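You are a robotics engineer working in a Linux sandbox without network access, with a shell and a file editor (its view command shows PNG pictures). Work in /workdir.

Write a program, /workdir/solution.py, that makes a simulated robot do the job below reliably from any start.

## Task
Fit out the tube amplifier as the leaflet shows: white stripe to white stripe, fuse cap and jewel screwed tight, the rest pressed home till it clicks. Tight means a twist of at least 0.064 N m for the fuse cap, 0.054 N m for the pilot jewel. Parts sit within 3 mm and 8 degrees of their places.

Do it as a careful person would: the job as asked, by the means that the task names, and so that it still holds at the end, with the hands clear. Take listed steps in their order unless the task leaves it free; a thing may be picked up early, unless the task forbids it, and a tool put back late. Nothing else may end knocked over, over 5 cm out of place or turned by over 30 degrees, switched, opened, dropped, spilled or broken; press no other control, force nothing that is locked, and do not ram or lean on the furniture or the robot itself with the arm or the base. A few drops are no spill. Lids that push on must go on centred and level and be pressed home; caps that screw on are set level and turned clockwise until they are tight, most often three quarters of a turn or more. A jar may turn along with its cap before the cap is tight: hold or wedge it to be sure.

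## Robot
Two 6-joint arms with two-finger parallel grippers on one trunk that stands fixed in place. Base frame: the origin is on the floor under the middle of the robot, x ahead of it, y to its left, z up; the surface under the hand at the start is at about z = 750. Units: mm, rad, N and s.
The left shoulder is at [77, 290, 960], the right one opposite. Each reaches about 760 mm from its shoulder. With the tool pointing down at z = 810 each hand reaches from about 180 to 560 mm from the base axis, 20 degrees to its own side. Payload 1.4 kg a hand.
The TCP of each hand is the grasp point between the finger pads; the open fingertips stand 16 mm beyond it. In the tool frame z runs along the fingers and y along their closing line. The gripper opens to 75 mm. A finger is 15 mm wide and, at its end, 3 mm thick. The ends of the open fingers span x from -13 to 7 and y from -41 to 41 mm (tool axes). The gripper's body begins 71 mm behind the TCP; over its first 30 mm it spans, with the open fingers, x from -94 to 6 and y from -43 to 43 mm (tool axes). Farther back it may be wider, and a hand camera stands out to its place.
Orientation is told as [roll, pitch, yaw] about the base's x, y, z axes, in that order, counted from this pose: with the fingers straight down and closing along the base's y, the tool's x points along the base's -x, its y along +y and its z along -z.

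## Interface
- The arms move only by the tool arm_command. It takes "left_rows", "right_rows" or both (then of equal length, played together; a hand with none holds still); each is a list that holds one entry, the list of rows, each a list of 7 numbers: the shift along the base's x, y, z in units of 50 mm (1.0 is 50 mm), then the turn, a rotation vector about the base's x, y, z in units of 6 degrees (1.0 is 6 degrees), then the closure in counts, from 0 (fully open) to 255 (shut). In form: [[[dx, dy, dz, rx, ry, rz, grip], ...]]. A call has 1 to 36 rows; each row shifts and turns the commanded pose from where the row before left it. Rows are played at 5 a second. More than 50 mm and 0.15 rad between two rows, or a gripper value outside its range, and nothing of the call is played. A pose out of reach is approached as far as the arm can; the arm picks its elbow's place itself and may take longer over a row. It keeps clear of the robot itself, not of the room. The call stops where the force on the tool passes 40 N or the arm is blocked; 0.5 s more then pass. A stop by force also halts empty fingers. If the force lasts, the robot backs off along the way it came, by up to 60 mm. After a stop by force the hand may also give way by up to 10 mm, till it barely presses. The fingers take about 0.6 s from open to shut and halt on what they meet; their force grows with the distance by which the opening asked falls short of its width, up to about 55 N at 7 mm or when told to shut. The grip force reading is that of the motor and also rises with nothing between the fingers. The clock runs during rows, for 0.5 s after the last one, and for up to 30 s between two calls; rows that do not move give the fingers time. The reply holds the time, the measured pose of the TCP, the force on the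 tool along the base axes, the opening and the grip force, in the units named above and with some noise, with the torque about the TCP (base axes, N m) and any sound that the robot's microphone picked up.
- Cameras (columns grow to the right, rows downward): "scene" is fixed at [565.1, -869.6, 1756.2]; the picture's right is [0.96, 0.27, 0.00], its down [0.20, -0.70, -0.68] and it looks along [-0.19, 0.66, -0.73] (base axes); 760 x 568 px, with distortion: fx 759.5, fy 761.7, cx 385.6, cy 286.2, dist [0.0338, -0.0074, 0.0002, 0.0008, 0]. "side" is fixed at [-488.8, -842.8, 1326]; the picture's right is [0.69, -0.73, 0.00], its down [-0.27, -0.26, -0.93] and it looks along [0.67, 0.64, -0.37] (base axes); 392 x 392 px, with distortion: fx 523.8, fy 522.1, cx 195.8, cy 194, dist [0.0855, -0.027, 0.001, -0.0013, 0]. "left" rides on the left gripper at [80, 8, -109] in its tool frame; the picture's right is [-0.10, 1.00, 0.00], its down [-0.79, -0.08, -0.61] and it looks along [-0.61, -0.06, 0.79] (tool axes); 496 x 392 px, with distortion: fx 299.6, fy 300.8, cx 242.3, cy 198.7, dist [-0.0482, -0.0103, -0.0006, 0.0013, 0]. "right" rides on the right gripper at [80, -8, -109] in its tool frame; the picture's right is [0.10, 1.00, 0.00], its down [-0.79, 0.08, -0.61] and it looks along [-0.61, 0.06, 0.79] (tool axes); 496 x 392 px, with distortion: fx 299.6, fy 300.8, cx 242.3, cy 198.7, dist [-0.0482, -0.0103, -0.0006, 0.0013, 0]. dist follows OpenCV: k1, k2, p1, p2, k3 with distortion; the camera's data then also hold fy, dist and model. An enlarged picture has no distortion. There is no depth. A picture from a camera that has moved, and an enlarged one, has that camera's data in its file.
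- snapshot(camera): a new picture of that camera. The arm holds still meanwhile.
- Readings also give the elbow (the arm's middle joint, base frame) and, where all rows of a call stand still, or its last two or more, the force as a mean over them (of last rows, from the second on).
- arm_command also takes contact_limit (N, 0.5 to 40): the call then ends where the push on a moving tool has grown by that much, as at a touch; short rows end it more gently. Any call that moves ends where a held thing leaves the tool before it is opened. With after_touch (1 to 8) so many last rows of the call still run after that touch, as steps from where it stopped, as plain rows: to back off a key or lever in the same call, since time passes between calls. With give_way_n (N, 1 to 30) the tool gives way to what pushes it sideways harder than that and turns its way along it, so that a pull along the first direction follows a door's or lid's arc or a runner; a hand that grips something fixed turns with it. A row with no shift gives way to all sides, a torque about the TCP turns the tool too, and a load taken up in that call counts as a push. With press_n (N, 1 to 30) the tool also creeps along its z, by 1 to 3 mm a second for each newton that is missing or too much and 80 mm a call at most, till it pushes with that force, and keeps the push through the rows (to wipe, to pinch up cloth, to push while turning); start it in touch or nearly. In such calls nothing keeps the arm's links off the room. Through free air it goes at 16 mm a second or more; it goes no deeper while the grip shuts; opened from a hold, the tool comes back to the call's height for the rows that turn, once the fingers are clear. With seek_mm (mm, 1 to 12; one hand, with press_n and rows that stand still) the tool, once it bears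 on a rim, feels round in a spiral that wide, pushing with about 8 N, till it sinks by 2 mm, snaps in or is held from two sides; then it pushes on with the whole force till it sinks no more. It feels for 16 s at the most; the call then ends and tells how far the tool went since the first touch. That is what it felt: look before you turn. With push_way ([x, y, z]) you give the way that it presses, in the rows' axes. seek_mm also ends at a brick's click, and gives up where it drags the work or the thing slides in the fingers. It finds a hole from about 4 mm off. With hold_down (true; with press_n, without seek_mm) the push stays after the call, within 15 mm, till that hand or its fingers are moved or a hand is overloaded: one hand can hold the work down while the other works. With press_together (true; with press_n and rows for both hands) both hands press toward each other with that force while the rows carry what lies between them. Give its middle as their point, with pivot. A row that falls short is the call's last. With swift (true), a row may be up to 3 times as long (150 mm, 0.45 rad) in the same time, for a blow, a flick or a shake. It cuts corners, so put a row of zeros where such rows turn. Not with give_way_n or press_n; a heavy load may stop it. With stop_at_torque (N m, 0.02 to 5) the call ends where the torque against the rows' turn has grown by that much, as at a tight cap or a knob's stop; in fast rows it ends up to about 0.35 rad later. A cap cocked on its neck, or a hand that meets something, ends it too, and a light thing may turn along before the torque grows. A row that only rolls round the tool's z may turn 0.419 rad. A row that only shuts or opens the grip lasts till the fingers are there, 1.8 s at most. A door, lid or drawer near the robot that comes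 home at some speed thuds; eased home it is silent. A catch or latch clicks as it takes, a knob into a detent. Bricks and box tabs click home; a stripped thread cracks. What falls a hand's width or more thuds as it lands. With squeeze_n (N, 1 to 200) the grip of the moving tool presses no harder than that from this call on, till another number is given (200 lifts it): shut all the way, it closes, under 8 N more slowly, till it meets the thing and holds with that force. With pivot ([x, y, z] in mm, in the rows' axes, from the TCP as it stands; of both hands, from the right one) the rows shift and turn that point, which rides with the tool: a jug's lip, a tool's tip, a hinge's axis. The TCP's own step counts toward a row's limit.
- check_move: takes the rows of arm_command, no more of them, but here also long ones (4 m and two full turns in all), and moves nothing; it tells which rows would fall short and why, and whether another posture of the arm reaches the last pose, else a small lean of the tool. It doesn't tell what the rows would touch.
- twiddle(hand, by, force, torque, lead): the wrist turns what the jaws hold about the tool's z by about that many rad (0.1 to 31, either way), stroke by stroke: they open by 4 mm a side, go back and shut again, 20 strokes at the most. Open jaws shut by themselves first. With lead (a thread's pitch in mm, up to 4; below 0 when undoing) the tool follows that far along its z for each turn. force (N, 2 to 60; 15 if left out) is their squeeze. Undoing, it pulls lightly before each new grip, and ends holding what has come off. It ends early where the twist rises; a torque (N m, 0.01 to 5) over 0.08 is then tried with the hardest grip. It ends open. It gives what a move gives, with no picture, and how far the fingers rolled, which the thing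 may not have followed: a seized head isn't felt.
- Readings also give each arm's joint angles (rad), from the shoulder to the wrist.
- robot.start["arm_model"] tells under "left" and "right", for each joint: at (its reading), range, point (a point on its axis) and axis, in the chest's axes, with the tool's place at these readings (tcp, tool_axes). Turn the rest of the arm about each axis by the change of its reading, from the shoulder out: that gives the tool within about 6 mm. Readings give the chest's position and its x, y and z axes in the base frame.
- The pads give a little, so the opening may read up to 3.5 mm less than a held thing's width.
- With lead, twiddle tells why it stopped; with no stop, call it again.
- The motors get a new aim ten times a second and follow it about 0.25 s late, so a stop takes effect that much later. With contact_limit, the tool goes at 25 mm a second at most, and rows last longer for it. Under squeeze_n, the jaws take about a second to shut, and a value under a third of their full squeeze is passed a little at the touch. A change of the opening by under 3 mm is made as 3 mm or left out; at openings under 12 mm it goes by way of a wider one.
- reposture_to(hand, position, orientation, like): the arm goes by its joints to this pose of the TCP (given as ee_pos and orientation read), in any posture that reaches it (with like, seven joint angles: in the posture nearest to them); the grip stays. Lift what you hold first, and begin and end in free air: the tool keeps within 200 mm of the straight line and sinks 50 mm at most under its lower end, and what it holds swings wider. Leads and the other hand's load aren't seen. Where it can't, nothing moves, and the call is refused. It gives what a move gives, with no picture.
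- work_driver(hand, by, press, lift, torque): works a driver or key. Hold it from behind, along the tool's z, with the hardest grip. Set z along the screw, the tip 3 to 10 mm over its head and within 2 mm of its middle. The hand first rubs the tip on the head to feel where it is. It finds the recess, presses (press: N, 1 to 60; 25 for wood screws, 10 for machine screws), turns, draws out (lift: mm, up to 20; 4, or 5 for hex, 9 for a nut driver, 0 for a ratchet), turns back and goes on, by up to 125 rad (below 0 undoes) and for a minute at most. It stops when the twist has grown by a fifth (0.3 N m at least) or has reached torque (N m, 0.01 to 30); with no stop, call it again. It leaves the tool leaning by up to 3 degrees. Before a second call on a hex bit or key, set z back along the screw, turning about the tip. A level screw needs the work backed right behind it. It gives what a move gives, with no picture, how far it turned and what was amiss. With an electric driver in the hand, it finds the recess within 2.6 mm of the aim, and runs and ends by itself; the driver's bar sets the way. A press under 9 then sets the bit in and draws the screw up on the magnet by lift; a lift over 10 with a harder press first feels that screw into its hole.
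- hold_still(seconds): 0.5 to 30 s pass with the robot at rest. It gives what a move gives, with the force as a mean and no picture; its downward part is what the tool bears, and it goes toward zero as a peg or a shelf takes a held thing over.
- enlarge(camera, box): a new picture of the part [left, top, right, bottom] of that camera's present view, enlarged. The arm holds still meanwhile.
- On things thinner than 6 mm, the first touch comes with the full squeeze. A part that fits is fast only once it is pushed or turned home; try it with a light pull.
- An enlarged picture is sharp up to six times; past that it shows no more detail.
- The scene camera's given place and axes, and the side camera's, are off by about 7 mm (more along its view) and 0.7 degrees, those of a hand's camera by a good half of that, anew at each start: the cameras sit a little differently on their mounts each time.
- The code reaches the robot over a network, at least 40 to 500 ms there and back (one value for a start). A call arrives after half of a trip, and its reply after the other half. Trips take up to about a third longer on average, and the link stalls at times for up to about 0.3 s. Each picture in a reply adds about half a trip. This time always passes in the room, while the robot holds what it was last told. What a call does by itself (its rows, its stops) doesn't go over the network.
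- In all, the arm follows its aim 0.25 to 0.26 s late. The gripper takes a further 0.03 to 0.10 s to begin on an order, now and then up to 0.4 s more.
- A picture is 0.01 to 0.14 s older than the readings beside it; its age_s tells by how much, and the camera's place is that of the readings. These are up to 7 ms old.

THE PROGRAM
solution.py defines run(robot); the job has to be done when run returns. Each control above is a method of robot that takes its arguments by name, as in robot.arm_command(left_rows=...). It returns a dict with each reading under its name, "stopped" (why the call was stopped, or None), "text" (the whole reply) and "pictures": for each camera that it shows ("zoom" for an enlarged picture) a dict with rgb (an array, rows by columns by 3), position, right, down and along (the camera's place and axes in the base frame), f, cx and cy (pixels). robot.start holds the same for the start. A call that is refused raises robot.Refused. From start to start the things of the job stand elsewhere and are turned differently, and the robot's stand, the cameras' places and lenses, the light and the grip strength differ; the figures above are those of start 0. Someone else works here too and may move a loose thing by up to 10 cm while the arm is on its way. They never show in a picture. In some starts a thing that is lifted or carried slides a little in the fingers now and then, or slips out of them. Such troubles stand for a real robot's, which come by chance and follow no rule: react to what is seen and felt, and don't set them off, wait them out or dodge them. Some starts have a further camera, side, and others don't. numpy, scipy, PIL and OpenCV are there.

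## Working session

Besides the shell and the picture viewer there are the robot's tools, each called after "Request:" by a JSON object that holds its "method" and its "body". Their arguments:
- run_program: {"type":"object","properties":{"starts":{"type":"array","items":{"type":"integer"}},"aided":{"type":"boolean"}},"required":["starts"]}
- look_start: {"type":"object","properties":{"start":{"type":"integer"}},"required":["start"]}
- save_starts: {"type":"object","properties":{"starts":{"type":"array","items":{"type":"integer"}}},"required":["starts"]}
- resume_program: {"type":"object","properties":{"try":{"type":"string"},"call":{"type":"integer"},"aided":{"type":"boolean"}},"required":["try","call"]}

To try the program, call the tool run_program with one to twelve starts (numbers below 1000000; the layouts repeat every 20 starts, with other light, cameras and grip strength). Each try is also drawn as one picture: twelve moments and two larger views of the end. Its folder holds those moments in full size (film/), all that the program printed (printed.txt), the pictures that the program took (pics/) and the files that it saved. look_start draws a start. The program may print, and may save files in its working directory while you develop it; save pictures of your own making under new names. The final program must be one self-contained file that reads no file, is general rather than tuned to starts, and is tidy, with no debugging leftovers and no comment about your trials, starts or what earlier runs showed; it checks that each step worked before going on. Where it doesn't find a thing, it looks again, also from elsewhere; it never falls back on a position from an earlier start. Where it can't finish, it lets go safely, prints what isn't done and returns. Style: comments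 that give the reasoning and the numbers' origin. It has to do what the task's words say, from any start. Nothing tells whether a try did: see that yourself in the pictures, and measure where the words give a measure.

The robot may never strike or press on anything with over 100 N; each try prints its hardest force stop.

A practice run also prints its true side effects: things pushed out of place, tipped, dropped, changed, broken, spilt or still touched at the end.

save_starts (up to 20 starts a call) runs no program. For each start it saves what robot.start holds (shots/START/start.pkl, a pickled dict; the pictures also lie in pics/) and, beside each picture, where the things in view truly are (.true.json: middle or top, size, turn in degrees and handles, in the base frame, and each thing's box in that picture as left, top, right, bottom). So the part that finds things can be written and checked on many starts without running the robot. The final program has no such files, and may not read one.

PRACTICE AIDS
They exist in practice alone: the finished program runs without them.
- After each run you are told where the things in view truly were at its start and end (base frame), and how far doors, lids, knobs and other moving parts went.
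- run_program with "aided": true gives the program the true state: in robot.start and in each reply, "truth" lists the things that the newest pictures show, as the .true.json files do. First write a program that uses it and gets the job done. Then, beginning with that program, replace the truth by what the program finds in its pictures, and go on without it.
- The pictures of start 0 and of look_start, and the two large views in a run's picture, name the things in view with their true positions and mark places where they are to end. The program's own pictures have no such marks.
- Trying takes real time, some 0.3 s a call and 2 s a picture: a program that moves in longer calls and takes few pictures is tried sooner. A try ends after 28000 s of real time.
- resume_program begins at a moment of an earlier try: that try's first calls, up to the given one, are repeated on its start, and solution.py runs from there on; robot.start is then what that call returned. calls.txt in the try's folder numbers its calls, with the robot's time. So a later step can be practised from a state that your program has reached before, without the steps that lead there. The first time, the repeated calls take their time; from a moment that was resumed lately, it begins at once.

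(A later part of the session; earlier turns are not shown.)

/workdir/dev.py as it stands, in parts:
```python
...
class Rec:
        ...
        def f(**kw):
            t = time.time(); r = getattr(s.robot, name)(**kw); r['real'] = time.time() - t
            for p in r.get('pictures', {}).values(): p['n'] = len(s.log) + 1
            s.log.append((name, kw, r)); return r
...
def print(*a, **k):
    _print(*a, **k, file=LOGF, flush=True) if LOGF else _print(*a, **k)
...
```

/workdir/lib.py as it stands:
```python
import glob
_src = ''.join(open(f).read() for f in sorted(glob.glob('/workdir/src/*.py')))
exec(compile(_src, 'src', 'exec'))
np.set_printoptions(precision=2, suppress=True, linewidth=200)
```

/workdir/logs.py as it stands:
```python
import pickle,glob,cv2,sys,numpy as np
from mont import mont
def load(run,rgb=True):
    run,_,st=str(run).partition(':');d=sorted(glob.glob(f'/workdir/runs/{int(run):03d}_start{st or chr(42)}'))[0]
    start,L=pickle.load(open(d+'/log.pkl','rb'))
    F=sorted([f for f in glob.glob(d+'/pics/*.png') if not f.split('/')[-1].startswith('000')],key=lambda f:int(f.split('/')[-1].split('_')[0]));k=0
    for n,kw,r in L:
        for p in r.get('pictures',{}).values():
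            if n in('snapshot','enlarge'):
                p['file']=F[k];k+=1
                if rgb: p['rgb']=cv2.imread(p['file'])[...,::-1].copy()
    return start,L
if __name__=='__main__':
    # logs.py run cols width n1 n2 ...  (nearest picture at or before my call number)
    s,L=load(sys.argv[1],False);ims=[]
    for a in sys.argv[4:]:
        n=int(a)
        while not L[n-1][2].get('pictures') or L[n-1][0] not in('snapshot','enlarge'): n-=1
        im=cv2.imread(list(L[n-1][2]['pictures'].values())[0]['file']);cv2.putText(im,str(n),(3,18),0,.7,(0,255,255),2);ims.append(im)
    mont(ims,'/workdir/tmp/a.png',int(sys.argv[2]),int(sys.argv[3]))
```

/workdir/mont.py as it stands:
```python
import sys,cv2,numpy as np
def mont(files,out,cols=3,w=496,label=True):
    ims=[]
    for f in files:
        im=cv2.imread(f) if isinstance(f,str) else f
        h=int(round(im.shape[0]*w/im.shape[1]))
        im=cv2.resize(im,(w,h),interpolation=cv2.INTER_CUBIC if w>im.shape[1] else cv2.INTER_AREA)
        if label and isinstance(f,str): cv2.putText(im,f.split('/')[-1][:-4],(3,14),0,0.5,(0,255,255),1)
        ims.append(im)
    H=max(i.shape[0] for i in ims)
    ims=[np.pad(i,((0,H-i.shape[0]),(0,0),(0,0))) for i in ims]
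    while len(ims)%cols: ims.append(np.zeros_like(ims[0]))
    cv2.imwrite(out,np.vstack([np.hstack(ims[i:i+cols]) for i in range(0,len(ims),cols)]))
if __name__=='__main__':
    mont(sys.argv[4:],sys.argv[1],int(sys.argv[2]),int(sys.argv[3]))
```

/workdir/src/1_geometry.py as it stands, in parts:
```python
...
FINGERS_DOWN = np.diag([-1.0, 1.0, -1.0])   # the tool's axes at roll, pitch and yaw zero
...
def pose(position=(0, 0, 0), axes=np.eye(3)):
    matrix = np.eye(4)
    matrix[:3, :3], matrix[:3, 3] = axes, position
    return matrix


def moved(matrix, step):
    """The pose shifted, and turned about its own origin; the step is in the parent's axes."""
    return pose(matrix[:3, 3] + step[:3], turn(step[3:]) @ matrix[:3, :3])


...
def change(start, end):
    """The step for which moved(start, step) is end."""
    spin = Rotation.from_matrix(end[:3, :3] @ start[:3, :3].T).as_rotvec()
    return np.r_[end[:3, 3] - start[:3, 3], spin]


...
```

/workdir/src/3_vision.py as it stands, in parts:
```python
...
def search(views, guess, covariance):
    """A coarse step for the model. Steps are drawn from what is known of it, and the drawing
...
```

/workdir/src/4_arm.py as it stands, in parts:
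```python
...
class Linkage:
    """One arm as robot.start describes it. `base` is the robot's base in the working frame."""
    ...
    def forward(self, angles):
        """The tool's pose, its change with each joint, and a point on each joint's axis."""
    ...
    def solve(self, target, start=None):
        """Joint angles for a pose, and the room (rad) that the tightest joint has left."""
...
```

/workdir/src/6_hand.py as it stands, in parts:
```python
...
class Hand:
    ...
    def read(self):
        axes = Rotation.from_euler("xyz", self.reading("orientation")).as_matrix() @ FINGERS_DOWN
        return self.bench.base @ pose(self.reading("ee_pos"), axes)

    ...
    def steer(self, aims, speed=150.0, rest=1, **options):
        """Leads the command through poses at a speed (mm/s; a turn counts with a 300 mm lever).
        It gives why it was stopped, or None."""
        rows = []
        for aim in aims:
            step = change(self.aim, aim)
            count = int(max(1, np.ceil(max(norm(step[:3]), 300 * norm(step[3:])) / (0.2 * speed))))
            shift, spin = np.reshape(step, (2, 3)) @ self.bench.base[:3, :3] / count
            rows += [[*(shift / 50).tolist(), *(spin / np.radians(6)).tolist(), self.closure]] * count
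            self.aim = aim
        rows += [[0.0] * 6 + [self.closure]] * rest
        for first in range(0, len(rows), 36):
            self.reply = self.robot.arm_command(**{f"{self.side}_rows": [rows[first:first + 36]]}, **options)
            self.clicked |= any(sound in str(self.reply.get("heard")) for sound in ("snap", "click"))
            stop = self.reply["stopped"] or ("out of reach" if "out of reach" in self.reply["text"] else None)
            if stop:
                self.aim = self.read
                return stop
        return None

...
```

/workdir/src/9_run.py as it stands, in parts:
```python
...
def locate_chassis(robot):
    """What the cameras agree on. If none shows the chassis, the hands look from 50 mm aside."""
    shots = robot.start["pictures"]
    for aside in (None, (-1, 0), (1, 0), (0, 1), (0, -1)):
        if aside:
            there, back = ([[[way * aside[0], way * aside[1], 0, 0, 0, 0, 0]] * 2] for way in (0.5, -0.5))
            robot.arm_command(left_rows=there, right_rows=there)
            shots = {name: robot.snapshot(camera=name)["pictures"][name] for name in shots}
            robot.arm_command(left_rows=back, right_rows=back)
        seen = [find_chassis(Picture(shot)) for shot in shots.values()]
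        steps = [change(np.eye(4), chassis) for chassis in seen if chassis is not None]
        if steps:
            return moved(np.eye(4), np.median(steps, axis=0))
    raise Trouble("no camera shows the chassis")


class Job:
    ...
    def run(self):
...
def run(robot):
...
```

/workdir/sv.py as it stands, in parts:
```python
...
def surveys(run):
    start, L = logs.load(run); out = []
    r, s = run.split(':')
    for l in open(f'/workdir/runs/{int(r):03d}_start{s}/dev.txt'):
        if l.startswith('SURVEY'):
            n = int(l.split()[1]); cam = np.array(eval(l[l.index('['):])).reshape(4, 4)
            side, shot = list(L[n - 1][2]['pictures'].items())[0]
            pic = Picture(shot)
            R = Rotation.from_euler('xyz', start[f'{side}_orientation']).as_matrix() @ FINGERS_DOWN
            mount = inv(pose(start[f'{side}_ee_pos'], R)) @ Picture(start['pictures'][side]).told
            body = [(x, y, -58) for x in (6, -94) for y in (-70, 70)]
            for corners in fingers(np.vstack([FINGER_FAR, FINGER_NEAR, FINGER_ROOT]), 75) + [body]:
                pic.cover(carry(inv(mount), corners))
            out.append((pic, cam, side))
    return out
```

```bash
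cd /workdir && awk '/^=====/{n++} n==7' runs/015_start47/dev.txt | grep -vE "place_camera" | cut -c1-190 | head -60; grep "===== knob" runs/015_start4[0-9]/dev.txt | awk '{print $(NF-3), $(NF-2)}' | sort | uniq -c
```

```text
===== knob right [ -32.72 -287.71] 30 15 t 556.6
#398 set_opening<take<bring t559 grip [-24.7 206.6 73.4] [-0.2 11.5 -30.5] lag [3 1 3] F [0 -1 -1] Tz 0.02 op 35.7  
#399 travel<take<bring t562 grip [-1.7 0.8 46.1] [-0.3 -0.2 -0.2] lag [2 -1 -3] F [0 1 2] Tz -0.03 op 35.7  
#402 go<take<bring t564 grip [-0.7 -0.2 24.8] [-0.2 -0.2 0.1] lag [3 -0 -3] F [-0 -0 1] Tz -0.03 op 35.7  
   fit ov126 #405 place_thing/see_standing step [-0.01 -0.17  0.07  0.   -0.02 -0.  ] sd [0.19 0.08 0.13 0.1  0.1  0.1 ] share 0.50 n 104 0.1s
   mark 4.0
#406 go<take<bring t566 grip [0.3 0.4 18.2] [0.1 -0.2 0.1] lag [2 -0 -2] F [0 -0 1] Tz 0.02 op 35.7  
#407 go<take<bring t567 grip [-0.2 0.2 0.9] [0.1 0.3 -0.0] lag [3 -1 -3] F [0 -1 2] Tz -0.02 op 35.7  
   fit ov128 #410 place_thing/see_standing step [-0.17 -0.15  0.05 -0.   -0.03 -0.  ] sd [0.21 0.07 0.11 0.1  0.1  0.1 ] share 0.56 n 106 0.1s
   mark 1.5
#411 set_opening<shut<take t570 grip [0.6 0.2 0.5] [0.1 0.5 0.2] lag [2 -1 -2] F [-0 -0 1] Tz 0.03 op 20.4  
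   fit ov130 #414 place_thing/see_standing step [ 0.19  0.04  0.   -0.    0.    0.  ] sd [0.24 0.08 0.12 0.1  0.1  0.1 ] share 0.51 n 59 0.1s
   mark None
#415 take<bring<bring t572 part [18.4 -153.7 -24.7] [0.1 0.5 5.5] lag [5 -1 2] F [3 -0 -3] Tz 0.00 op 20.4  
#416 go<travel<bring t574 part [18.5 -153.8 -2.8] [0.2 0.7 5.5] lag [5 -1 3] F [-1 0 -0] Tz -0.03 op 20.4  
#417 travel<bring<bring t576 part [-3.4 -0.8 33.8] [-0.2 -0.2 0.2] lag [4 1 1] F [-1 -1 -1] Tz 0.03 op 20.4  
#420 go<come_down<enter t578 part [-1.2 0.7 24.6] [-0.3 0.3 -0.2] lag [5 -0 0] F [-2 -1 0] Tz -0.01 op 20.4  
   fit ov133 #423 place_thing/see_held step [-0.03  0.02  0.15  0.32 -0.61 -0.  ] sd [0.36 0.1  0.19 0.47 0.43 0.1 ] share 0.56 n 59 0.0s
   fit ov134 #423 place_thing/see_held step [-3.59 -0.59  1.9   0.59  2.63  0.  ] sd [0.51 0.13 0.26 0.58 0.38 0.1 ] share 0.62 n 58 0.1s
   mark None
#424 go<come_down<enter t580 part [1.6 0.7 22.3] [0.2 -0.5 -0.1] lag [3 -1 -1] F [0 0 0] Tz 0.00 op 20.4  
#425 go<come_down<enter t581 part [-0.2 0.0 18.4] [0.2 0.1 0.1] lag [3 -1 -1] F [-1 0 1] Tz -0.01 op 20.4  
#426 go<come_down<enter t582 part [1.4 -0.8 17.4] [-0.1 -0.1 -0.1] lag [2 -0 -2] F [-0 1 2] Tz 0.00 op 20.4  
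   fit ov136 #429 place_thing/see_held step [ 0.05 -0.02 -0.01  0.29 -0.66 -0.  ] sd [0.34 0.1  0.18 0.45 0.32 0.1 ] share 0.62 n 58 0.0s
   fit ov137 #429 place_thing/see_held step [ 0.16  0.04 -0.03  0.78 -0.94 -0.  ] sd [0.42 0.12 0.22 0.42 0.33 0.1 ] share 0.64 n 58 0.1s
#430 go<come_down<enter t584 part [-0.4 -0.4 14.5] [0.1 -0.0 -0.1] lag [3 -0 0] F [-1 -1 -0] Tz -0.04 op 20.4  
#431 go<come_down<enter t586 part [-0.9 -0.3 13.7] [0.0 0.1 0.1] lag [4 0 0] F [0 -0 0] Tz 0.01 op 20.4  
#432 enter<bring<bring t587 part [0.6 0.6 11.5] [0.1 -0.1 -0.0] lag [3 -1 -2] F [-0 0 1] Tz 0.01 op 20.4  
#433 circle<enter<bring t591 part [-0.7 1.0 10.8] [0.5 -0.6 0.2] lag [-7 -5 -5] F [0 -1 -1] Tz 0.02 op 20.4  
#434 circle<enter<bring t595 part [-1.0 1.0 12.3] [0.5 -0.5 0.2] lag [-7 -5 -7] F [0 -0 0] Tz 0.02 op 20.4  
#435 circle<enter<bring t600 part [-2.6 -1.4 12.9] [0.1 -0.3 0.3] lag [-5 -3 -7] F [-0 -1 2] Tz 0.01 op 20.4  
   fit ov139 #438 place_thing/see_held step [ 1.56  0.95  0.19  0.87 -0.71 -0.  ] sd [0.4  0.15 0.21 0.92 0.75 0.1 ] share 0.55 n 58 0.0s
   fit ov140 #438 place_thing/see_held step [-0.6   0.19  1.44  0.62  0.62  0.  ] sd [0.46 0.15 0.25 0.49 0.34 0.1 ] share 0.60 n 58 0.1s
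#439 enter<bring<bring t602 part [-4.6 -2.1 24.2] [-0.2 0.6 0.1] lag [4 2 2] F [0 -0 -1] Tz -0.02 op 20.4  
#440 go<come_down<enter t603 part [-0.6 0.6 26.7] [0.1 -0.3 0.1] lag [5 2 -1] F [-2 -1 -0] Tz 0.00 op 20.4  
   fit ov142 #443 place_thing/see_held step [-0.3  -0.07  0.51  0.21  0.19  0.  ] sd [0.38 0.13 0.22 0.41 0.38 0.1 ] share 0.40 n 58 0.0s
   fit ov143 #443 place_thing/see_held step [-4.76 -1.39  2.89 -2.39  4.49 -0.  ] sd [0.47 0.11 0.27 0.48 0.38 0.1 ] share 0.59 n 58 0.1s
   mark None
#444 go<come_down<enter t606 part [1.1 1.2 19.6] [-0.2 0.0 -0.3] lag [4 0 1] F [-0 -0 -2] Tz 0.02 op 20.4  
#445 go<come_down<enter t607 part [-0.2 0.5 18.4] [-0.1 0.0 0.2] lag [4 -0 1] F [0 0 -1] Tz -0.01 op 20.4  
#446 go<come_down<enter t608 part [0.2 0.2 17.2] [-0.0 -0.1 0.2] lag [4 -1 -0] F [1 1 1] Tz -0.04 op 20.4  
   fit ov145 #449 place_thing/see_held step [-0.09 -0.07  0.03  0.02  0.11 -0.  ] sd [0.37 0.13 0.18 0.43 0.34 0.1 ] share 0.55 n 58 0.0s
   fit ov146 #449 place_thing/see_held step [-1.62 -0.4   0.69  0.62  1.17  0.  ] sd [0.5  0.16 0.22 0.38 0.31 0.1 ] share 0.57 n 58 0.1s
#450 go<come_down<enter t610 part [0.3 -0.0 16.2] [0.2 -0.5 0.0] lag [4 -0 -1] F [-1 0 1] Tz -0.03 op 20.4  
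#451 go<come_down<enter t611 part [-0.2 -0.3 14.4] [0.3 -0.1 -0.0] lag [4 0 -2] F [-2 -0 1] Tz -0.04 op 20.4  
#452 enter<bring<bring t612 part [0.3 1.2 14.3] [0.4 -0.2 0.0] lag [4 -1 -7] F [-4 -2 6] Tz 0.06 op 20.4  
#453 circle<enter<bring t617 part [-1.7 1.3 14.5] [0.4 -0.5 0.2] lag [-7 -6 -10] F [-1 -2 4] Tz 0.00 op 20.4  
#454 circle<enter<bring t621 part [-4.5 1.1 10.5] [0.4 0.3 0.2] lag [-4 -6 -6] F [1 -2 0] Tz 0.02 op 20.4  
#455 circle<enter<bring t625 part [-4.6 1.0 9.5] [0.4 0.5 0.2] lag [-4 -6 -5] F [0 -0 -1] Tz 0.04 op 20.4  
#456 push<press<fasten t627 part [-4.5 1.4 4.2] [0.1 0.2 0.3] lag [-10 -9 -13] F [-2 -1 7] Tz 0.05 op 20.4  
#457 push<press<fasten t628 part [-5.0 0.1 3.1] [0.1 0.5 0.3] lag [-32 -20 -27] F [-1 -1 11] Tz -0.01 op 20.4  
#458 push<press<fasten t630 part [-6.9 -0.0 1.1] [0.1 0.8 0.4] lag [-49 -30 -36] F [2 2 13] Tz -0.04 op 20.4 snap 
#459 push<press<fasten t632 part [-3.0 0.6 3.7] [0.2 -0.2 0.0] lag [3 -1 -1] F [-0 0 -2] Tz -0.01 op 20.4  
#460 set_opening<let_go<fasten t633 tool [-58.8 -134.3 68.4] [0.8 -32.8 9.1] lag [3 -0 -1] F [-1 -1 -0] Tz -0.03 op 31.6  
#461 let_go<fasten<fasten t635 tool [-60.9 -136.6 92.7] [0.4 -32.0 9.4] lag [5 2 2] F [0 -0 -1] Tz 0.02 op 31.6  
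   fit ov148 #464 place_thing/check step [-0.42  0.02  0.13  0.15 -0.27  0.  ] sd [0.27 0.09 0.17 0.28 0.25 0.5 ] share 0.63 n 106 0.2s
DONE knob
      1 20 -15
     26 20 0
      1 30 15
```

```bash
cd /workdir && for s in 40 41 42 43 44 45 47 48 49 51; do echo -n "$s: "; awk '/^=====/{k=$2; if(k=="knob")printf "| %s ", $(NF-2)} k=="knob"&&/shut<take/{printf "%s ", $(NF)} END{print ""}' runs/015_start$s/dev.txt; done; python3 logs.py 15:47 3 600 405 410 414 423 443 464
```

```text
40: | 0 21.1 | 0 21.1 | 0 21.1 
41: | 0 21.0 | 0 21.0 | 0 21.0 
42: | 0 21.1 | 0 21.1 | 0 21.1 
43: | 0 21.1 | 0 21.1 | 0 21.1 
44: | 0 20.8 | 0 20.8 | 0 20.8 
45: | 0 21.0 | 0 21.0 | 0 21.0 
47: | 0 | 0 20.7 | -15 20.7 | 15 20.4 
48: | 0 21.1 | 0 21.1 | 0 21.1 
49: | 0 21.1 | 0 21.1 | 0 21.1 
51: | 0 21.1 | 0 20.8 | 0 21.1 
```

View /workdir/tmp/a.png

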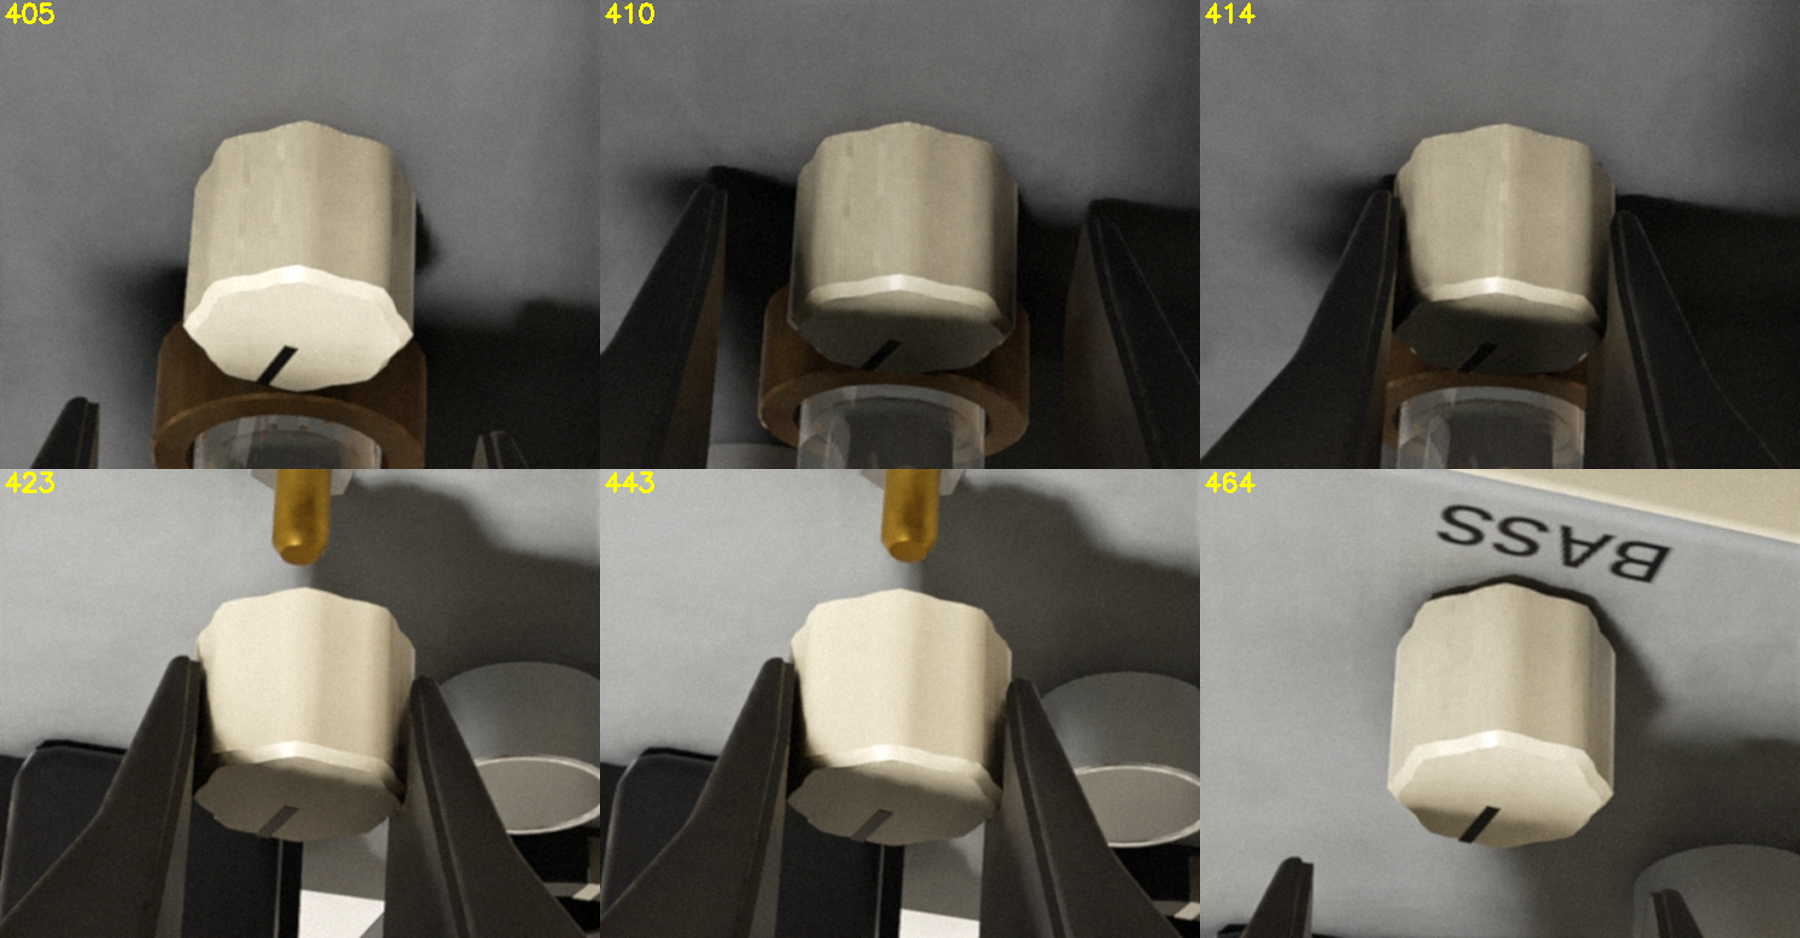

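```bash
cd /workdir && cat > st2.py <<'E'
import re,glob,sys,numpy as np,collections
D=collections.defaultdict(list)
pat=re.compile(r'#(\d+) (\S+) t\d+ part \[(.*?)\] \[(.*?)\] lag \[(.*?)\] F \[(.*?)\]')
V=lambda s:np.array([float(x) for x in s.split()])
for d in sorted(sum([glob.glob(f'runs/{int(a):03d}_start*') for a in sys.argv[2:]],[])):
    for p in open(d+'/dev.txt').read().split('=====')[1:]:
        if 'DONE' not in p: continue
        name,side=re.match(r' (.*?) (left|right)',p).groups()
        ev=[m for m in pat.finditer(p)]
        seq=[(m[2].split('<')[0],V(m[3]),V(m[6])) for m in ev if re.match(r'(enter|circle)<(bring|enter)',m[2])]
        D[name].append((d[-2:],seq))
np.set_printoptions(precision=1,suppress=True,linewidth=200)
for k,v in D.items():
    first=np.array([s[0][1] for _,s in v]); last=np.array([s[-1][1] for _,s in v]); n=np.array([len(s) for _,s in v])
    print(k,len(v),'direct',(n==1).sum(),'1c',(n==2).sum(),'2c',(n==3).sum(),'3c',(n==4).sum(),'more',(n>4).sum(),'| touch xy',first[:,:2].mean(0),first[:,:2].std(0),'| in xy',last[:,:2].mean(0),last[:,:2].std(0))
    if re.search(sys.argv[1],k):
        for st,s in v:
            if len(s)>4: print('   ',st,' '.join(f"{a[0]}({b[0]:.1f},{b[1]:.1f},{b[2]:.1f}|{f[2]:.0f})" for a,b,f in s))
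E
python3 st2.py 'shield|knob|cap' 15
```

```text
fuse 11 direct 7 1c 4 2c 0 3c 0 more 0 | touch xy [ 0.5 -0.7] [0.7 0.7] | in xy [-0.4 -0.1] [0.6 0.3]
fuse cap 11 direct 1 1c 2 2c 4 3c 1 more 3 | touch xy [ 0.8 -0.4] [0.7 0.5] | in xy [0.  0.6] [0.4 0.6]
    42 e(0.7,-0.1,21.5|2) c(-0.3,-0.4,21.3|4) c(-0.4,0.6,21.2|3) c(-0.3,1.1,21.2|3) e(-1.2,2.1,32.9|-1) e(0.3,-0.6,21.9|1) c(0.1,0.8,18.9|1)
    50 e(0.1,0.3,21.4|3) c(-0.0,0.7,21.3|4) c(-1.1,0.9,21.5|4) c(-1.8,0.5,21.9|3) e(-2.9,0.5,31.3|-1) e(0.5,-0.7,22.0|3) c(0.7,0.3,21.9|0) c(-0.5,0.0,18.8|2)
    51 e(0.6,0.3,22.3|2) c(0.3,0.2,22.1|2) c(0.1,-1.5,22.0|3) c(-0.5,-2.5,22.1|4) e(-1.2,-1.3,33.1|0) e(0.8,-0.3,22.2|3) c(0.9,-0.1,22.1|3) c(0.1,-1.2,22.2|4) c(-0.1,-2.3,22.2|4) e(-1.1,-1.7,32.9|-0) e(0.7,0.5,22.2|0) c(-0.1,-0.2,21.7|3) c(-0.8,-1.4,21.9|2) c(-1.0,-3.0,22.1|4) e(-1.0,-1.1,32.2|-1) e(-0.9,-0.1,21.9|3) c(-0.5,0.2,21.9|3) c(-0.4,-0.4,18.8|2)
jewel 10 direct 1 1c 8 2c 0 3c 1 more 0 | touch xy [ 0.4 -0.8] [0.8 0.7] | in xy [0.4 0.1] [0.6 0.7]
knob 30 direct 12 1c 9 2c 4 3c 0 more 5 | touch xy [0.6 0.4] [0.6 0.6] | in xy [0.  0.5] [1.  0.5]
    41 e(1.7,2.0,12.4|4) c(0.7,2.9,12.5|2) c(-1.2,5.0,12.5|3) c(-2.6,4.0,12.6|2) e(-5.3,1.6,21.4|-1) e(-0.9,-0.1,12.7|4) c(-2.2,1.9,12.3|3) c(-2.6,2.5,12.3|2) c(-3.2,3.5,12.4|4) e(-4.4,1.7,20.9|-1) e(-0.7,0.2,12.3|5) c(-1.6,1.0,12.1|3) c(-2.9,2.4,12.3|2) c(-3.1,3.8,12.4|2) e(-4.8,2.7,21.5|-1) e(1.0,0.5,10.0|1)
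    43 e(1.6,0.1,12.6|4) c(0.9,0.6,12.5|3) c(0.2,-0.4,12.4|4) c(-0.4,-0.4,12.5|3) e(0.9,-1.7,21.6|-2) e(2.3,2.3,12.2|3) c(1.4,1.8,12.2|2) c(0.2,-0.1,8.5|-0)
    44 e(0.7,0.4,14.2|5) c(0.2,0.2,14.4|3) c(-0.2,0.7,14.3|2) c(-0.9,1.6,14.2|2) e(-0.9,-1.7,25.1|-0) e(0.0,0.3,14.3|5) c(-0.8,0.6,14.0|3) c(-1.3,1.2,14.1|4) c(-3.0,0.8,13.0|3) e(-2.2,-3.4,23.4|-1) e(-0.0,0.4,14.6|6) c(-0.5,0.5,14.4|3) c(-1.0,0.9,14.4|4) c(-1.2,1.3,14.3|3) e(-2.3,-3.4,22.2|-0) e(-0.9,0.1,13.9|5) c(-1.7,0.6,14.3|2) c(-1.7,0.5,14.2|2) c(-1.8,0.7,14.2|3) e(-2.2,-2.4,25.8|-0) e(-0.2,0.8,8.9|0)
    44 e(-0.6,-0.9,12.6|2) c(-1.3,-0.8,12.4|3) c(-1.3,-2.0,12.6|2) c(-2.8,-4.0,12.4|3) e(-2.6,-5.0,22.3|-2) e(1.7,1.2,12.4|1) c(1.0,-0.4,10.0|0)
    47 e(0.6,0.6,11.5|1) c(-0.7,1.0,10.8|-1) c(-1.0,1.0,12.3|0) c(-2.6,-1.4,12.9|2) e(-4.6,-2.1,24.2|-1) e(0.3,1.2,14.3|6) c(-1.7,1.3,14.5|4) c(-4.5,1.1,10.5|0) c(-4.6,1.0,9.5|-1)
preamp tube 30 direct 13 1c 17 2c 0 3c 0 more 0 | touch xy [0.4 0.3] [0.6 0.8] | in xy [-0.3  0.2] [0.8 0.6]
shield 30 direct 7 1c 5 2c 2 3c 3 more 13 | touch xy [0.3 0.1] [0.9 0.9] | in xy [-0.4  0.1] [0.9 0.6]
    40 e(1.8,1.2,14.3|0) c(1.6,1.3,14.0|3) c(1.3,2.5,14.3|3) c(1.6,2.0,14.3|2) e(2.9,1.3,22.1|-1) e(-0.2,-0.2,12.2|1)
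    40 e(1.1,1.2,14.4|1) c(0.6,1.7,14.1|2) c(0.3,2.4,13.9|2) c(0.5,2.5,13.9|1) e(2.4,2.5,25.1|0) e(1.4,0.5,14.0|0) c(0.7,1.1,14.0|3) c(0.4,2.2,13.9|4) c(0.4,2.8,14.1|1) e(2.5,1.8,23.8|-0) e(-1.3,-0.6,14.2|1) c(-0.6,-0.3,14.0|3) c(-0.9,0.9,14.1|3) c(0.6,2.4,14.0|3) e(0.9,2.0,23.0|-1) e(0.4,0.7,11.0|-0)
    41 e(-0.2,-1.1,14.2|2) c(-1.8,1.2,13.9|3) c(-2.1,2.8,14.0|2) c(-2.1,2.7,13.8|2) e(-1.6,1.7,23.0|-2) e(2.1,-0.7,14.1|1) c(0.2,1.6,13.8|2) c(-1.6,3.3,13.7|2) c(-1.9,3.5,13.7|1) e(-1.2,1.3,23.5|-2) e(0.3,-0.4,14.1|1) c(-1.5,1.7,8.1|-0)
    42 e(1.7,2.1,14.0|2) c(1.5,1.4,14.2|4) c(1.3,2.1,14.0|3) c(1.1,2.0,14.0|4) e(-1.4,1.4,21.6|-0) e(0.5,-0.1,13.9|3) c(-0.3,0.7,13.8|4) c(-0.6,1.0,13.7|4) c(-0.5,1.1,13.6|4) e(-0.2,-0.1,21.1|-1) e(1.4,0.8,14.3|2) c(-0.1,1.9,13.9|4) c(0.0,2.0,14.0|3) c(0.4,2.6,13.9|3) e(-2.0,1.2,19.7|-2) e(1.2,-0.6,11.3|-0)
    43 e(-0.5,-0.7,14.5|1) c(-0.8,-0.8,14.0|2) c(-0.9,-0.8,13.9|2) c(-1.3,-0.4,14.0|2) e(0.2,-1.8,24.8|-0) e(-1.1,-0.2,14.0|1) c(-1.4,-0.4,13.7|3) c(-1.6,-0.8,13.7|2) c(-1.0,-1.5,13.6|2) e(-0.2,-2.1,24.6|-1) e(0.8,-0.1,12.5|1)
    44 e(2.0,0.2,14.1|3) c(-1.2,-1.4,13.5|2) c(-1.3,-0.9,13.4|2) c(-1.2,-1.1,13.5|2) e(0.2,-2.7,24.7|-3) e(1.3,0.9,14.0|2) c(-1.2,-2.4,13.9|2) c(-0.8,-2.3,13.7|1) c(-1.0,-2.2,13.7|0) e(-0.0,-2.2,25.4|-1) e(0.3,-0.1,12.3|1)
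    44 e(-0.7,-0.4,14.3|2) c(-0.4,-1.8,13.6|1) c(-1.5,-1.5,13.6|2) c(-1.8,-1.0,13.7|1) e(-0.5,-2.0,22.8|-2) e(0.4,-0.6,14.2|3) c(-0.3,-2.0,13.5|2) c(-0.6,-2.1,13.6|2) c(-0.2,-1.9,13.5|1) e(-0.6,-2.1,24.8|-2) e(-0.7,0.3,11.3|-0)
    45 e(1.2,2.3,14.3|2) c(-0.1,3.2,14.1|1) c(-0.0,2.5,13.8|2) c(-1.6,-0.3,14.2|1) e(-0.2,-0.7,25.2|-0) e(-0.1,0.0,10.9|0)
    47 e(1.1,2.0,14.4|3) c(-1.6,0.9,13.6|1) c(-2.1,-0.1,13.6|2) c(-2.2,0.1,13.8|2) e(-2.0,-1.2,22.6|-2) e(-1.0,0.1,14.2|1) c(-2.6,0.8,13.8|2) c(-3.1,1.2,13.8|3) c(-3.0,0.9,13.8|2) e(-1.9,-0.1,22.7|-2) e(0.7,-0.2,11.7|0)
    48 e(-0.9,-1.0,14.1|5) c(-1.5,-0.7,13.6|3) c(-1.6,0.1,13.7|4) c(-1.4,-0.0,13.7|3) e(-0.7,-1.5,20.8|-2) e(-0.7,-0.3,14.1|4) c(-0.8,-0.9,13.7|4) c(-1.2,-0.2,13.8|3) c(-1.6,-1.0,13.5|4) e(-1.0,-1.8,22.1|0) e(-1.4,0.6,14.3|3) c(-1.3,-0.1,13.8|5) c(-1.1,-0.3,13.7|2) c(-1.2,-0.2,13.7|3) e(-1.1,-1.9,20.1|-2) e(-0.2,-0.3,12.7|1) c(-0.2,-1.3,5.0|0)
    48 e(-0.7,-0.3,14.8|2) c(-0.7,-0.8,13.9|5) c(-1.2,-0.4,13.9|3) c(-0.9,-0.2,13.7|4) e(-0.7,-2.3,20.5|-2) e(-1.1,0.2,14.2|2) c(-0.7,-0.7,14.0|4) c(-1.0,-0.1,14.1|4) c(-1.0,-0.2,14.0|4) e(-0.3,-1.8,21.1|-0) e(0.4,0.6,9.9|1)
    48 e(1.2,0.1,14.6|1) c(0.8,0.3,14.0|4) c(0.2,1.2,14.1|3) c(0.6,1.0,14.1|3) e(0.4,-1.9,20.3|-0) e(0.5,1.1,14.0|1) c(1.0,0.5,13.7|3) c(0.8,1.0,13.8|2) c(1.1,0.4,13.9|4) e(0.4,-2.1,18.6|-2) e(0.5,1.9,13.9|1) c(0.2,1.7,13.7|2) c(0.4,1.9,13.8|4) c(0.6,1.5,13.6|3) e(0.7,-1.8,19.7|-1) e(0.7,-0.0,10.9|1)
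    49 e(1.9,1.4,14.0|3) c(1.0,2.6,13.9|3) c(1.0,2.7,13.9|3) c(1.0,2.5,13.9|3) e(-1.3,1.6,21.6|-2) e(-0.4,-0.6,11.8|0)
power tube 19 direct 7 1c 10 2c 1 3c 1 more 0 | touch xy [ 0.5 -0.5] [1.  0.9] | in xy [-0.3  0.8] [0.7 0.8]
filter can 9 direct 4 1c 5 2c 0 3c 0 more 0 | touch xy [ 0.2 -0.1] [0.4 0.7] | in xy [-0.1  0.4] [0.4 0.7]
rectifier 9 direct 3 1c 5 2c 1 3c 0 more 0 | touch xy [0.3 0.1] [0.8 0.9] | in xy [-0.6  1. ] [0.4 0.5]
```

```bash
cd /workdir && cat > fr2.py <<'E'
from lib import *
import logs, sys, re
def series(run, side):
    start, L = logs.load(run, False)
    lk = Linkage(start, side, np.eye(4))
    rd = lambda r: pose(r[f'{side}_ee_pos'], Rotation.from_euler('xyz', r[f'{side}_orientation']).as_matrix() @ FINGERS_DOWN)
    r_, s_ = run.split(':'); tags = {}
    for l in open(f'/workdir/runs/{int(r_):03d}_start{s_}/dev.txt'):
        m = re.match(r'#(\d+) (\S+) ', l)
        if m: tags[int(m[1])] = m[2]
    aim = rd(start); out = []
    for k, (n, kw, r) in enumerate(L):
        if n != 'arm_command' or f'{side}_rows' not in kw: continue
        for row in kw[f'{side}_rows'][0]:
            aim = moved(aim, np.r_[np.array(row[:3]) * 50, np.array(row[3:6]) * np.radians(6)])
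        read = rd(r)
        if r['stopped'] or 'out of reach' in r['text']: aim = read
        q = np.array(r[f'{side}_joint angles'])[lk.joints]
        J = lk.forward(q)[1]
        out.append(dict(n=k + 1, tag=tags.get(k + 1, 'look'), q=q, J=J, aim=aim, read=read, lag=np.linalg.solve(J, change(read, aim)), F=np.r_[r[f'{side}_force'], r[f'{side}_wrist_torque']], t=r['time_s']))
    for a, b in zip(out, out[1:]):
        b['dq'] = np.linalg.solve(b['J'], change(a['read'], b['read'])); b['dc'] = np.linalg.solve(b['J'], change(a['aim'], b['aim']))
    return out[1:]
if __name__ == '__main__':
    S = series(sys.argv[1], sys.argv[2]); a, b = map(int, sys.argv[3:5])
    F = lambda v: ' '.join(f'{x:6.1f}' for x in v)
    for s in S:
        if a <= s['n'] <= b: print(s['n'], s['tag'][:12].ljust(12), 'dc', F(1000 * s['dc']), '| dq', F(1000 * s['dq']), '| lag', F(1000 * s['lag']))
    print(s['J'])
E
awk '/^=====/{n++} n==10||n==11' runs/015_start48/dev.txt | grep -E "=====|^#" | sed -n '1p;8p;$p' | cut -c1-100; python3 - <<'E'
import matplotlib
print(matplotlib.__version__)
E
```

```text
===== shield right [  63.88 -338.87] 20 0 t 731.2
#560 go<take<bring t748 grip [-0.6 -0.8 1.4] [0.0 -0.0 0.0] lag [-1 3 0] F [0 0 1] Tz 0.03 op 43.9  
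#771 let_go<fasten<fasten t1006 tool [-11.3 -32.1 130.5] [-0.6 -19.8 -0.1] lag [0 2 9] F [-0 1 -1] TTraceback (most recent call last):
  File "<stdin>", line 1, in <module>
ModuleNotFoundError: No module named 'matplotlib'
```

```bash
cd /workdir && python3 fr2.py 15:48 right 565 625
```

```text
567 go<take<brin dc   -0.4   -3.7    0.4    1.3    1.1   -0.3 | dq   -2.0   -0.9   -3.8    2.7   -0.3    0.1 | lag    5.4   -7.1   -7.1   14.8    0.4    6.4
568 set_opening< dc    0.0   -0.0   -0.0    0.0   -0.0   -0.0 | dq    0.6    1.5    1.9   -3.2   -1.7    0.6 | lag    4.7   -8.7   -9.0   18.0    2.2    5.9
569 look         dc    0.0   -0.0   -0.0    0.0   -0.0   -0.0 | dq   -0.1   -0.6    1.2   -1.5   -0.5   -1.0 | lag    4.9   -8.0  -10.2   19.5    2.7    6.9
572 take<bring<b dc    0.0  -47.0  -42.5   89.5   -0.0    0.0 | dq    0.9  -40.0  -37.7   86.8   -0.5    0.4 | lag    3.9  -13.8  -16.5   22.4    3.1    6.5
573 travel<bring dc  704.9  213.5 -671.5  564.9  210.2  683.9 | dq  703.3  204.5 -674.7  562.9  215.9  678.0 | lag    2.9    9.3  -30.7   30.8    0.7    8.4
574 look         dc    0.0   -0.0   -0.0    0.0   -0.0   -0.0 | dq    0.0   -0.0   -0.0    0.0   -0.0   -0.0 | lag    2.9    9.3  -30.7   30.8    0.7    8.4
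576 go<come_down dc    6.7   19.0    4.9  -11.1    2.1    8.6 | dq    4.2   26.3  -10.1    2.4    0.2   11.3 | lag    5.3    1.7  -15.5   17.4    2.4    5.6
577 look         dc    0.0   -0.0   -0.0    0.0   -0.0   -0.0 | dq    0.0   -0.0   -0.0    0.0   -0.0   -0.0 | lag    5.3    1.7  -15.5   17.4    2.4    5.6
580 go<come_down dc    5.3    0.1   16.6  -18.4    7.5    0.5 | dq    6.2   -0.5   12.9  -15.3    7.1    3.2 | lag    4.4    2.2  -11.7   14.4    2.8    2.9
581 go<come_down dc   -0.9    2.6   11.3  -12.7    0.5   -2.6 | dq   -0.7   -0.5   16.1  -14.3   -1.9   -2.2 | lag    4.3    5.0  -16.3   16.0    5.2    2.5
582 go<come_down dc   -0.2    4.6    1.3   -6.1    2.4   -0.4 | dq    1.8    5.7   -1.4   -4.2    5.9    2.5 | lag    2.2    3.9  -13.5   14.1    1.7   -0.4
583 look         dc    0.0   -0.0   -0.0    0.0   -0.0   -0.0 | dq    0.0   -0.0   -0.0    0.0   -0.0   -0.0 | lag    2.2    3.9  -13.5   14.1    1.7   -0.4
586 go<come_down dc   -0.8   -2.2   11.4  -10.7   -0.8   -0.7 | dq   -1.6    1.2    5.0   -6.4   -0.5   -1.6 | lag    3.0    0.5   -7.1    9.9    1.3    0.5
587 go<come_down dc    0.8   -2.3   10.0   -8.9   -0.3    0.9 | dq    2.3   -1.3   15.2  -11.5   -0.1    0.7 | lag    1.4   -0.5  -12.2   12.5    1.1    0.7
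588 go<come_down dc   -3.0   45.0   84.3 -133.5   -0.9    0.1 | dq   -3.6   39.2   84.8 -137.2    0.1    0.6 | lag    2.1    3.8  -11.2   16.3    0.1    0.2
589 look         dc    0.0   -0.0   -0.0    0.0   -0.0   -0.0 | dq    0.0   -0.0   -0.0    0.0   -0.0   -0.0 | lag    2.1    3.8  -11.2   16.3    0.1    0.2
592 go<come_down dc   -2.6   14.6   -0.3   -0.6   -2.7   -0.9 | dq   -2.7   13.8    0.7   -2.7   -2.5   -3.0 | lag    2.2    4.5  -12.0   18.3   -0.0    2.2
593 go<come_down dc    0.1    4.3    5.0   -7.5   -0.2    2.0 | dq    2.3    3.8    6.8   -8.0    2.4    1.6 | lag    0.0    4.9  -13.8   18.9   -2.6    2.6
594 go<come_down dc   -2.3    3.3    2.9   -7.1   -2.6    0.4 | dq   -1.5    4.3    2.0   -6.5   -0.5   -1.4 | lag   -0.8    3.8  -12.8   18.3   -4.8    4.4
595 look         dc    0.0   -0.0   -0.0    0.0   -0.0   -0.0 | dq    0.0   -0.0   -0.0    0.0   -0.0   -0.0 | lag   -0.8    3.8  -12.8   18.3   -4.8    4.4
598 go<come_down dc   -2.0    0.9    5.4   -7.5   -3.1   -0.2 | dq   -0.3    1.7    4.6   -6.3   -0.1   -0.3 | lag   -2.4    3.0  -12.0   17.2   -7.7    4.6
599 go<come_down dc   -1.7    1.0    3.5   -5.7   -3.0    0.1 | dq   -5.9    1.1    7.6   -6.9   -8.5   -0.3 | lag    1.8    2.8  -16.0   18.3   -2.2    4.9
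600 enter<bring< dc   -0.0    5.6    8.5  -14.0    0.0   -0.0 | dq    0.7   -0.7    3.8   -4.7    1.3    0.3 | lag    1.1    9.1  -11.4    9.0   -3.5    4.6
601 circle<enter dc    2.3    5.0   16.1    0.6    7.1   -5.2 | dq    1.1   -8.7   15.1  -15.9   -2.5   -7.3 | lag    2.4   22.7  -10.3   25.5    6.4    6.8
602 circle<enter dc    0.0   -0.0   -0.0    0.0   -0.0   -0.0 | dq   -3.1   -0.9    1.1   -1.9   -8.8   -1.1 | lag    5.6   23.6  -11.3   27.4   15.2    7.8
603 circle<enter dc    0.0    0.0    0.0   -0.0    0.0    0.0 | dq   -1.2    2.0   -3.0    2.5   -1.4   -0.8 | lag    6.8   21.6   -8.3   24.7   16.6    8.6
604 look         dc    0.0   -0.0   -0.0    0.0   -0.0   -0.0 | dq    0.0   -0.0   -0.0    0.0   -0.0   -0.0 | lag    6.8   21.6   -8.3   24.7   16.6    8.6
607 enter<bring< dc    4.6  -34.0  -35.0   36.0    1.6    0.8 | dq    7.4   -0.8  -28.5   40.6   14.8    6.0 | lag    3.9  -11.6  -14.5   20.0    3.1    3.8
608 go<come_down dc    3.9   -8.4  -10.1   12.4    3.2    3.8 | dq    4.5  -12.0   -5.0    8.6    3.8    0.6 | lag    3.3   -7.5  -20.2   23.9    2.5    6.9
609 look         dc    0.0   -0.0   -0.0    0.0   -0.0   -0.0 | dq   -0.2   -0.1    0.5   -0.5   -0.1   -0.2 | lag    3.5   -7.4  -20.7   24.4    2.6    7.1
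612 go<come_down dc   -1.4   11.1   -6.7    0.7   -2.9    3.0 | dq   -0.8    1.4  -10.3    8.4   -0.4    3.8 | lag    3.0    2.4  -17.4   16.7    0.1    6.3
613 go<come_down dc   -0.6   13.2    9.4  -17.1   -2.5   -0.8 | dq   -0.8    6.4    8.8  -21.4   -0.4   -0.1 | lag    3.2    9.0  -16.5   21.1   -2.0    5.6
614 go<come_down dc    0.2    9.9    5.3   -3.4   -2.2   -0.8 | dq    1.6   12.7    4.7   -2.7    0.6    0.6 | lag    1.8    6.2  -15.9   20.3   -4.8    4.2
615 look         dc    0.0   -0.0   -0.0    0.0   -0.0   -0.0 | dq   -0.4    1.2   -1.4    1.9   -1.2   -0.0 | lag    2.2    5.0  -14.5   18.4   -3.6    4.2
618 go<come_down dc   -0.6   -4.4   11.3  -15.5   -0.8   -1.1 | dq   -0.9    1.3    1.1   -3.9    1.4    0.7 | lag    2.4   -0.7   -4.2    6.9   -5.9    2.4
619 go<come_down dc    0.2   -3.8   12.9  -16.1   -2.3   -1.8 | dq   -1.5   -2.9   17.8  -20.3   -4.7   -0.4 | lag    4.2   -1.7   -9.0   11.0   -3.4    1.0
620 enter<bring< dc    0.0    5.0    7.6  -12.6    0.0    0.0 | dq    0.4    0.2    0.6   -0.7    0.1    0.4 | lag    3.8    3.1   -2.0   -0.9   -3.5    0.7
621 circle<enter dc   -2.5    9.2    9.3    9.7    5.3   -3.1 | dq   -1.2   -7.0   12.5  -13.4   -2.1   -9.2 | lag    2.6   19.3   -5.2   22.2    4.0    6.9
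622 circle<enter dc   -0.0   -0.0   -0.0    0.0   -0.0   -0.0 | dq   -2.3   -1.4    1.6   -1.3   -7.6   -0.3 | lag    4.9   20.6   -6.7   23.5   11.7    7.0
623 circle<enter dc    0.0    0.0    0.0   -0.0    0.0    0.0 | dq    1.5   -1.7    3.5   -1.1    5.3    2.3 | lag    3.4   22.4  -10.2   24.6    6.4    4.8
624 look         dc    0.0   -0.0   -0.0    0.0   -0.0   -0.0 | dq    0.0   -0.0   -0.0    0.0   -0.0   -0.0 | lag    3.4   22.4  -10.2   24.6    6.4    4.8
[[  -3.42  -12.26 -274.76 -242.51   -0.86    1.37]
 [ 269.92    0.09    2.02    1.78 -166.13   43.94]
 [   0.   -249.85 -222.21   27.99   -5.4     1.21]
 [   0.      0.01    0.01    0.01   -1.      0.07]
 [   0.      1.      1.      1.      0.01    0.03]
 [   1.      0.      0.     -0.     -0.07   -1.  ]]
```

```bash
cd /workdir && cat > tmp/q.py <<'E'
import sys; sys.path.insert(0,'/workdir')
from fr2 import *
for run,side in (('15:48','right'),('15:48','left'),('15:41','right'),('15:44','right')):
    S=series(run,side); Q=np.array([s['q'] for s in S])
    st=np.linspace(0.0011,0.004,3000); print(run,side,'quant',[round(st[np.argmax([abs(np.exp(2j*np.pi*np.unique(Q[:,j])/x).mean()) for x in st])]*1000,3) for j in range(6)],[round(max([abs(np.exp(2j*np.pi*np.unique(Q[:,j])/x).mean()) for x in st]),2) for j in range(6)])
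    C=[(a,b) for a,b in zip(S,S[1:]) if b['tag'].startswith('go<come')]
    for j in range(6):
        dc=np.array([b['dc'][j] for a,b in C])*1e3; dq=np.array([b['dq'][j] for a,b in C])*1e3; lag=np.array([b['lag'][j] for a,b in C])*1e3
        print('  j',j+1,'lag after +',np.round([lag[dq>3].mean(),lag[dq>3].std()],1),'after -',np.round([lag[dq<-3].mean(),lag[dq<-3].std()],1),'range',np.percentile(lag,[2,98]).round(1),'sd(dq-dc)',(dq-dc).std().round(1))
E
python3 tmp/q.py 2>/dev/null
```

```text
15:48 right quant [np.float64(2.342), np.float64(2.342), np.float64(1.745), np.float64(2.342), np.float64(2.342), np.float64(2.342)] [np.float64(0.54), np.float64(0.53), np.float64(0.55), np.float64(0.52), np.float64(0.55), np.float64(0.57)]
  j 1 lag after + [4.8 3.3] after - [-1.4  2.6] range [-6.4  9. ] sd(dq-dc) 1.7
  j 2 lag after + [4.3 2.9] after - [-4.   2.7] range [-10.6   9.2] sd(dq-dc) 3.6
  j 3 lag after + [-12.2   5.4] after - [-19.2   6.2] range [-28.7   0.1] sd(dq-dc) 6.7
  j 4 lag after + [22.3  5.3] after - [13.8  6.1] range [ 0.9 28.1] sd(dq-dc) 6.2
  j 5 lag after + [4.  3.2] after - [-5.1  3.4] range [-11.  10.] sd(dq-dc) 2.8
  j 6 lag after + [5.7 3.4] after - [1.1 3.8] range [-5.4 10.7] sd(dq-dc) 2.7
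15:48 left quant [np.float64(2.341), np.float64(2.342), np.float64(2.342), np.float64(2.342), np.float64(2.342), np.float64(2.342)] [np.float64(0.55), np.float64(0.57), np.float64(0.55), np.float64(0.5), np.float64(0.51), np.float64(0.56)]
  j 1 lag after + [3.5 2.6] after - [-0.5  1.1] range [-4.4  5.7] sd(dq-dc) 1.6
  j 2 lag after + [3.7 3.9] after - [-8.6  2.7] range [-12.1   9.8] sd(dq-dc) 4.9
  j 3 lag after + [-3.6 10. ] after - [-7.4  0. ] range [-19.3  12.4] sd(dq-dc) 5.6
  j 4 lag after + [nan nan] after - [-1.4  6.9] range [-14.1  12.3] sd(dq-dc) 6.2
  j 5 lag after + [0.6 3.1] after - [-2.6  2. ] range [-13.9   6.3] sd(dq-dc) 2.6
  j 6 lag after + [-0.2  5.8] after - [-9.3  5.4] range [-17.8   4.8] sd(dq-dc) 2.7
15:41 right quant [np.float64(2.342), np.float64(2.341), np.float64(2.342), np.float64(2.342), np.float64(2.342), np.float64(1.745)] [np.float64(0.57), np.float64(0.54), np.float64(0.53), np.float64(0.52), np.float64(0.56), np.float64(0.54)]
  j 1 lag after + [-12.3   1.9] after - [-15.3   2.6] range [-19.7  -8.1] sd(dq-dc) 2.6
  j 2 lag after + [-1.7  5.7] after - [-15.3   8.8] range [-26.3   6.9] sd(dq-dc) 4.5
  j 3 lag after + [10.   9.7] after - [4.1 7.1] range [-4.2 31.7] sd(dq-dc) 5.6
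  j 4 lag after + [-1.4  1.5] after - [-5.7  5.5] range [-16.4   4. ] sd(dq-dc) 5.4
  j 5 lag after + [-2.5  1.8] after - [-8.1  3.2] range [-13.2   1.3] sd(dq-dc) 3.5
  j 6 lag after + [-8.2  2.4] after - [-13.6   3.5] range [-19.8  -3.3] sd(dq-dc) 3.1
15:44 right quant [np.float64(2.342), np.float64(2.342), np.float64(2.342), np.float64(2.342), np.float64(2.342), np.float64(2.342)] [np.float64(0.55), np.float64(0.53), np.float64(0.54), np.float64(0.55), np.float64(0.54), np.float64(0.55)]
  j 1 lag after + [7.3 4.1] after - [1.9 3. ] range [-2.2 12.8] sd(dq-dc) 2.0
  j 2 lag after + [20.3  9.3] after - [0.4 1.6] range [ 2.7 34.4] sd(dq-dc) 4.0
  j 3 lag after + [-24.5  15.8] after - [-31.4  14.7] range [-54.    0.7] sd(dq-dc) 4.8
  j 4 lag after + [19.7 13.4] after - [7.1 9.2] range [-7.1 29.9] sd(dq-dc) 5.6
  j 5 lag after + [5.7 4.5] after - [-1.7  4. ] range [-8.7 11.2] sd(dq-dc) 3.6
  j 6 lag after + [10.4  4.5] after - [5.1 3.3] range [-2.2 16.2] sd(dq-dc) 3.1
```

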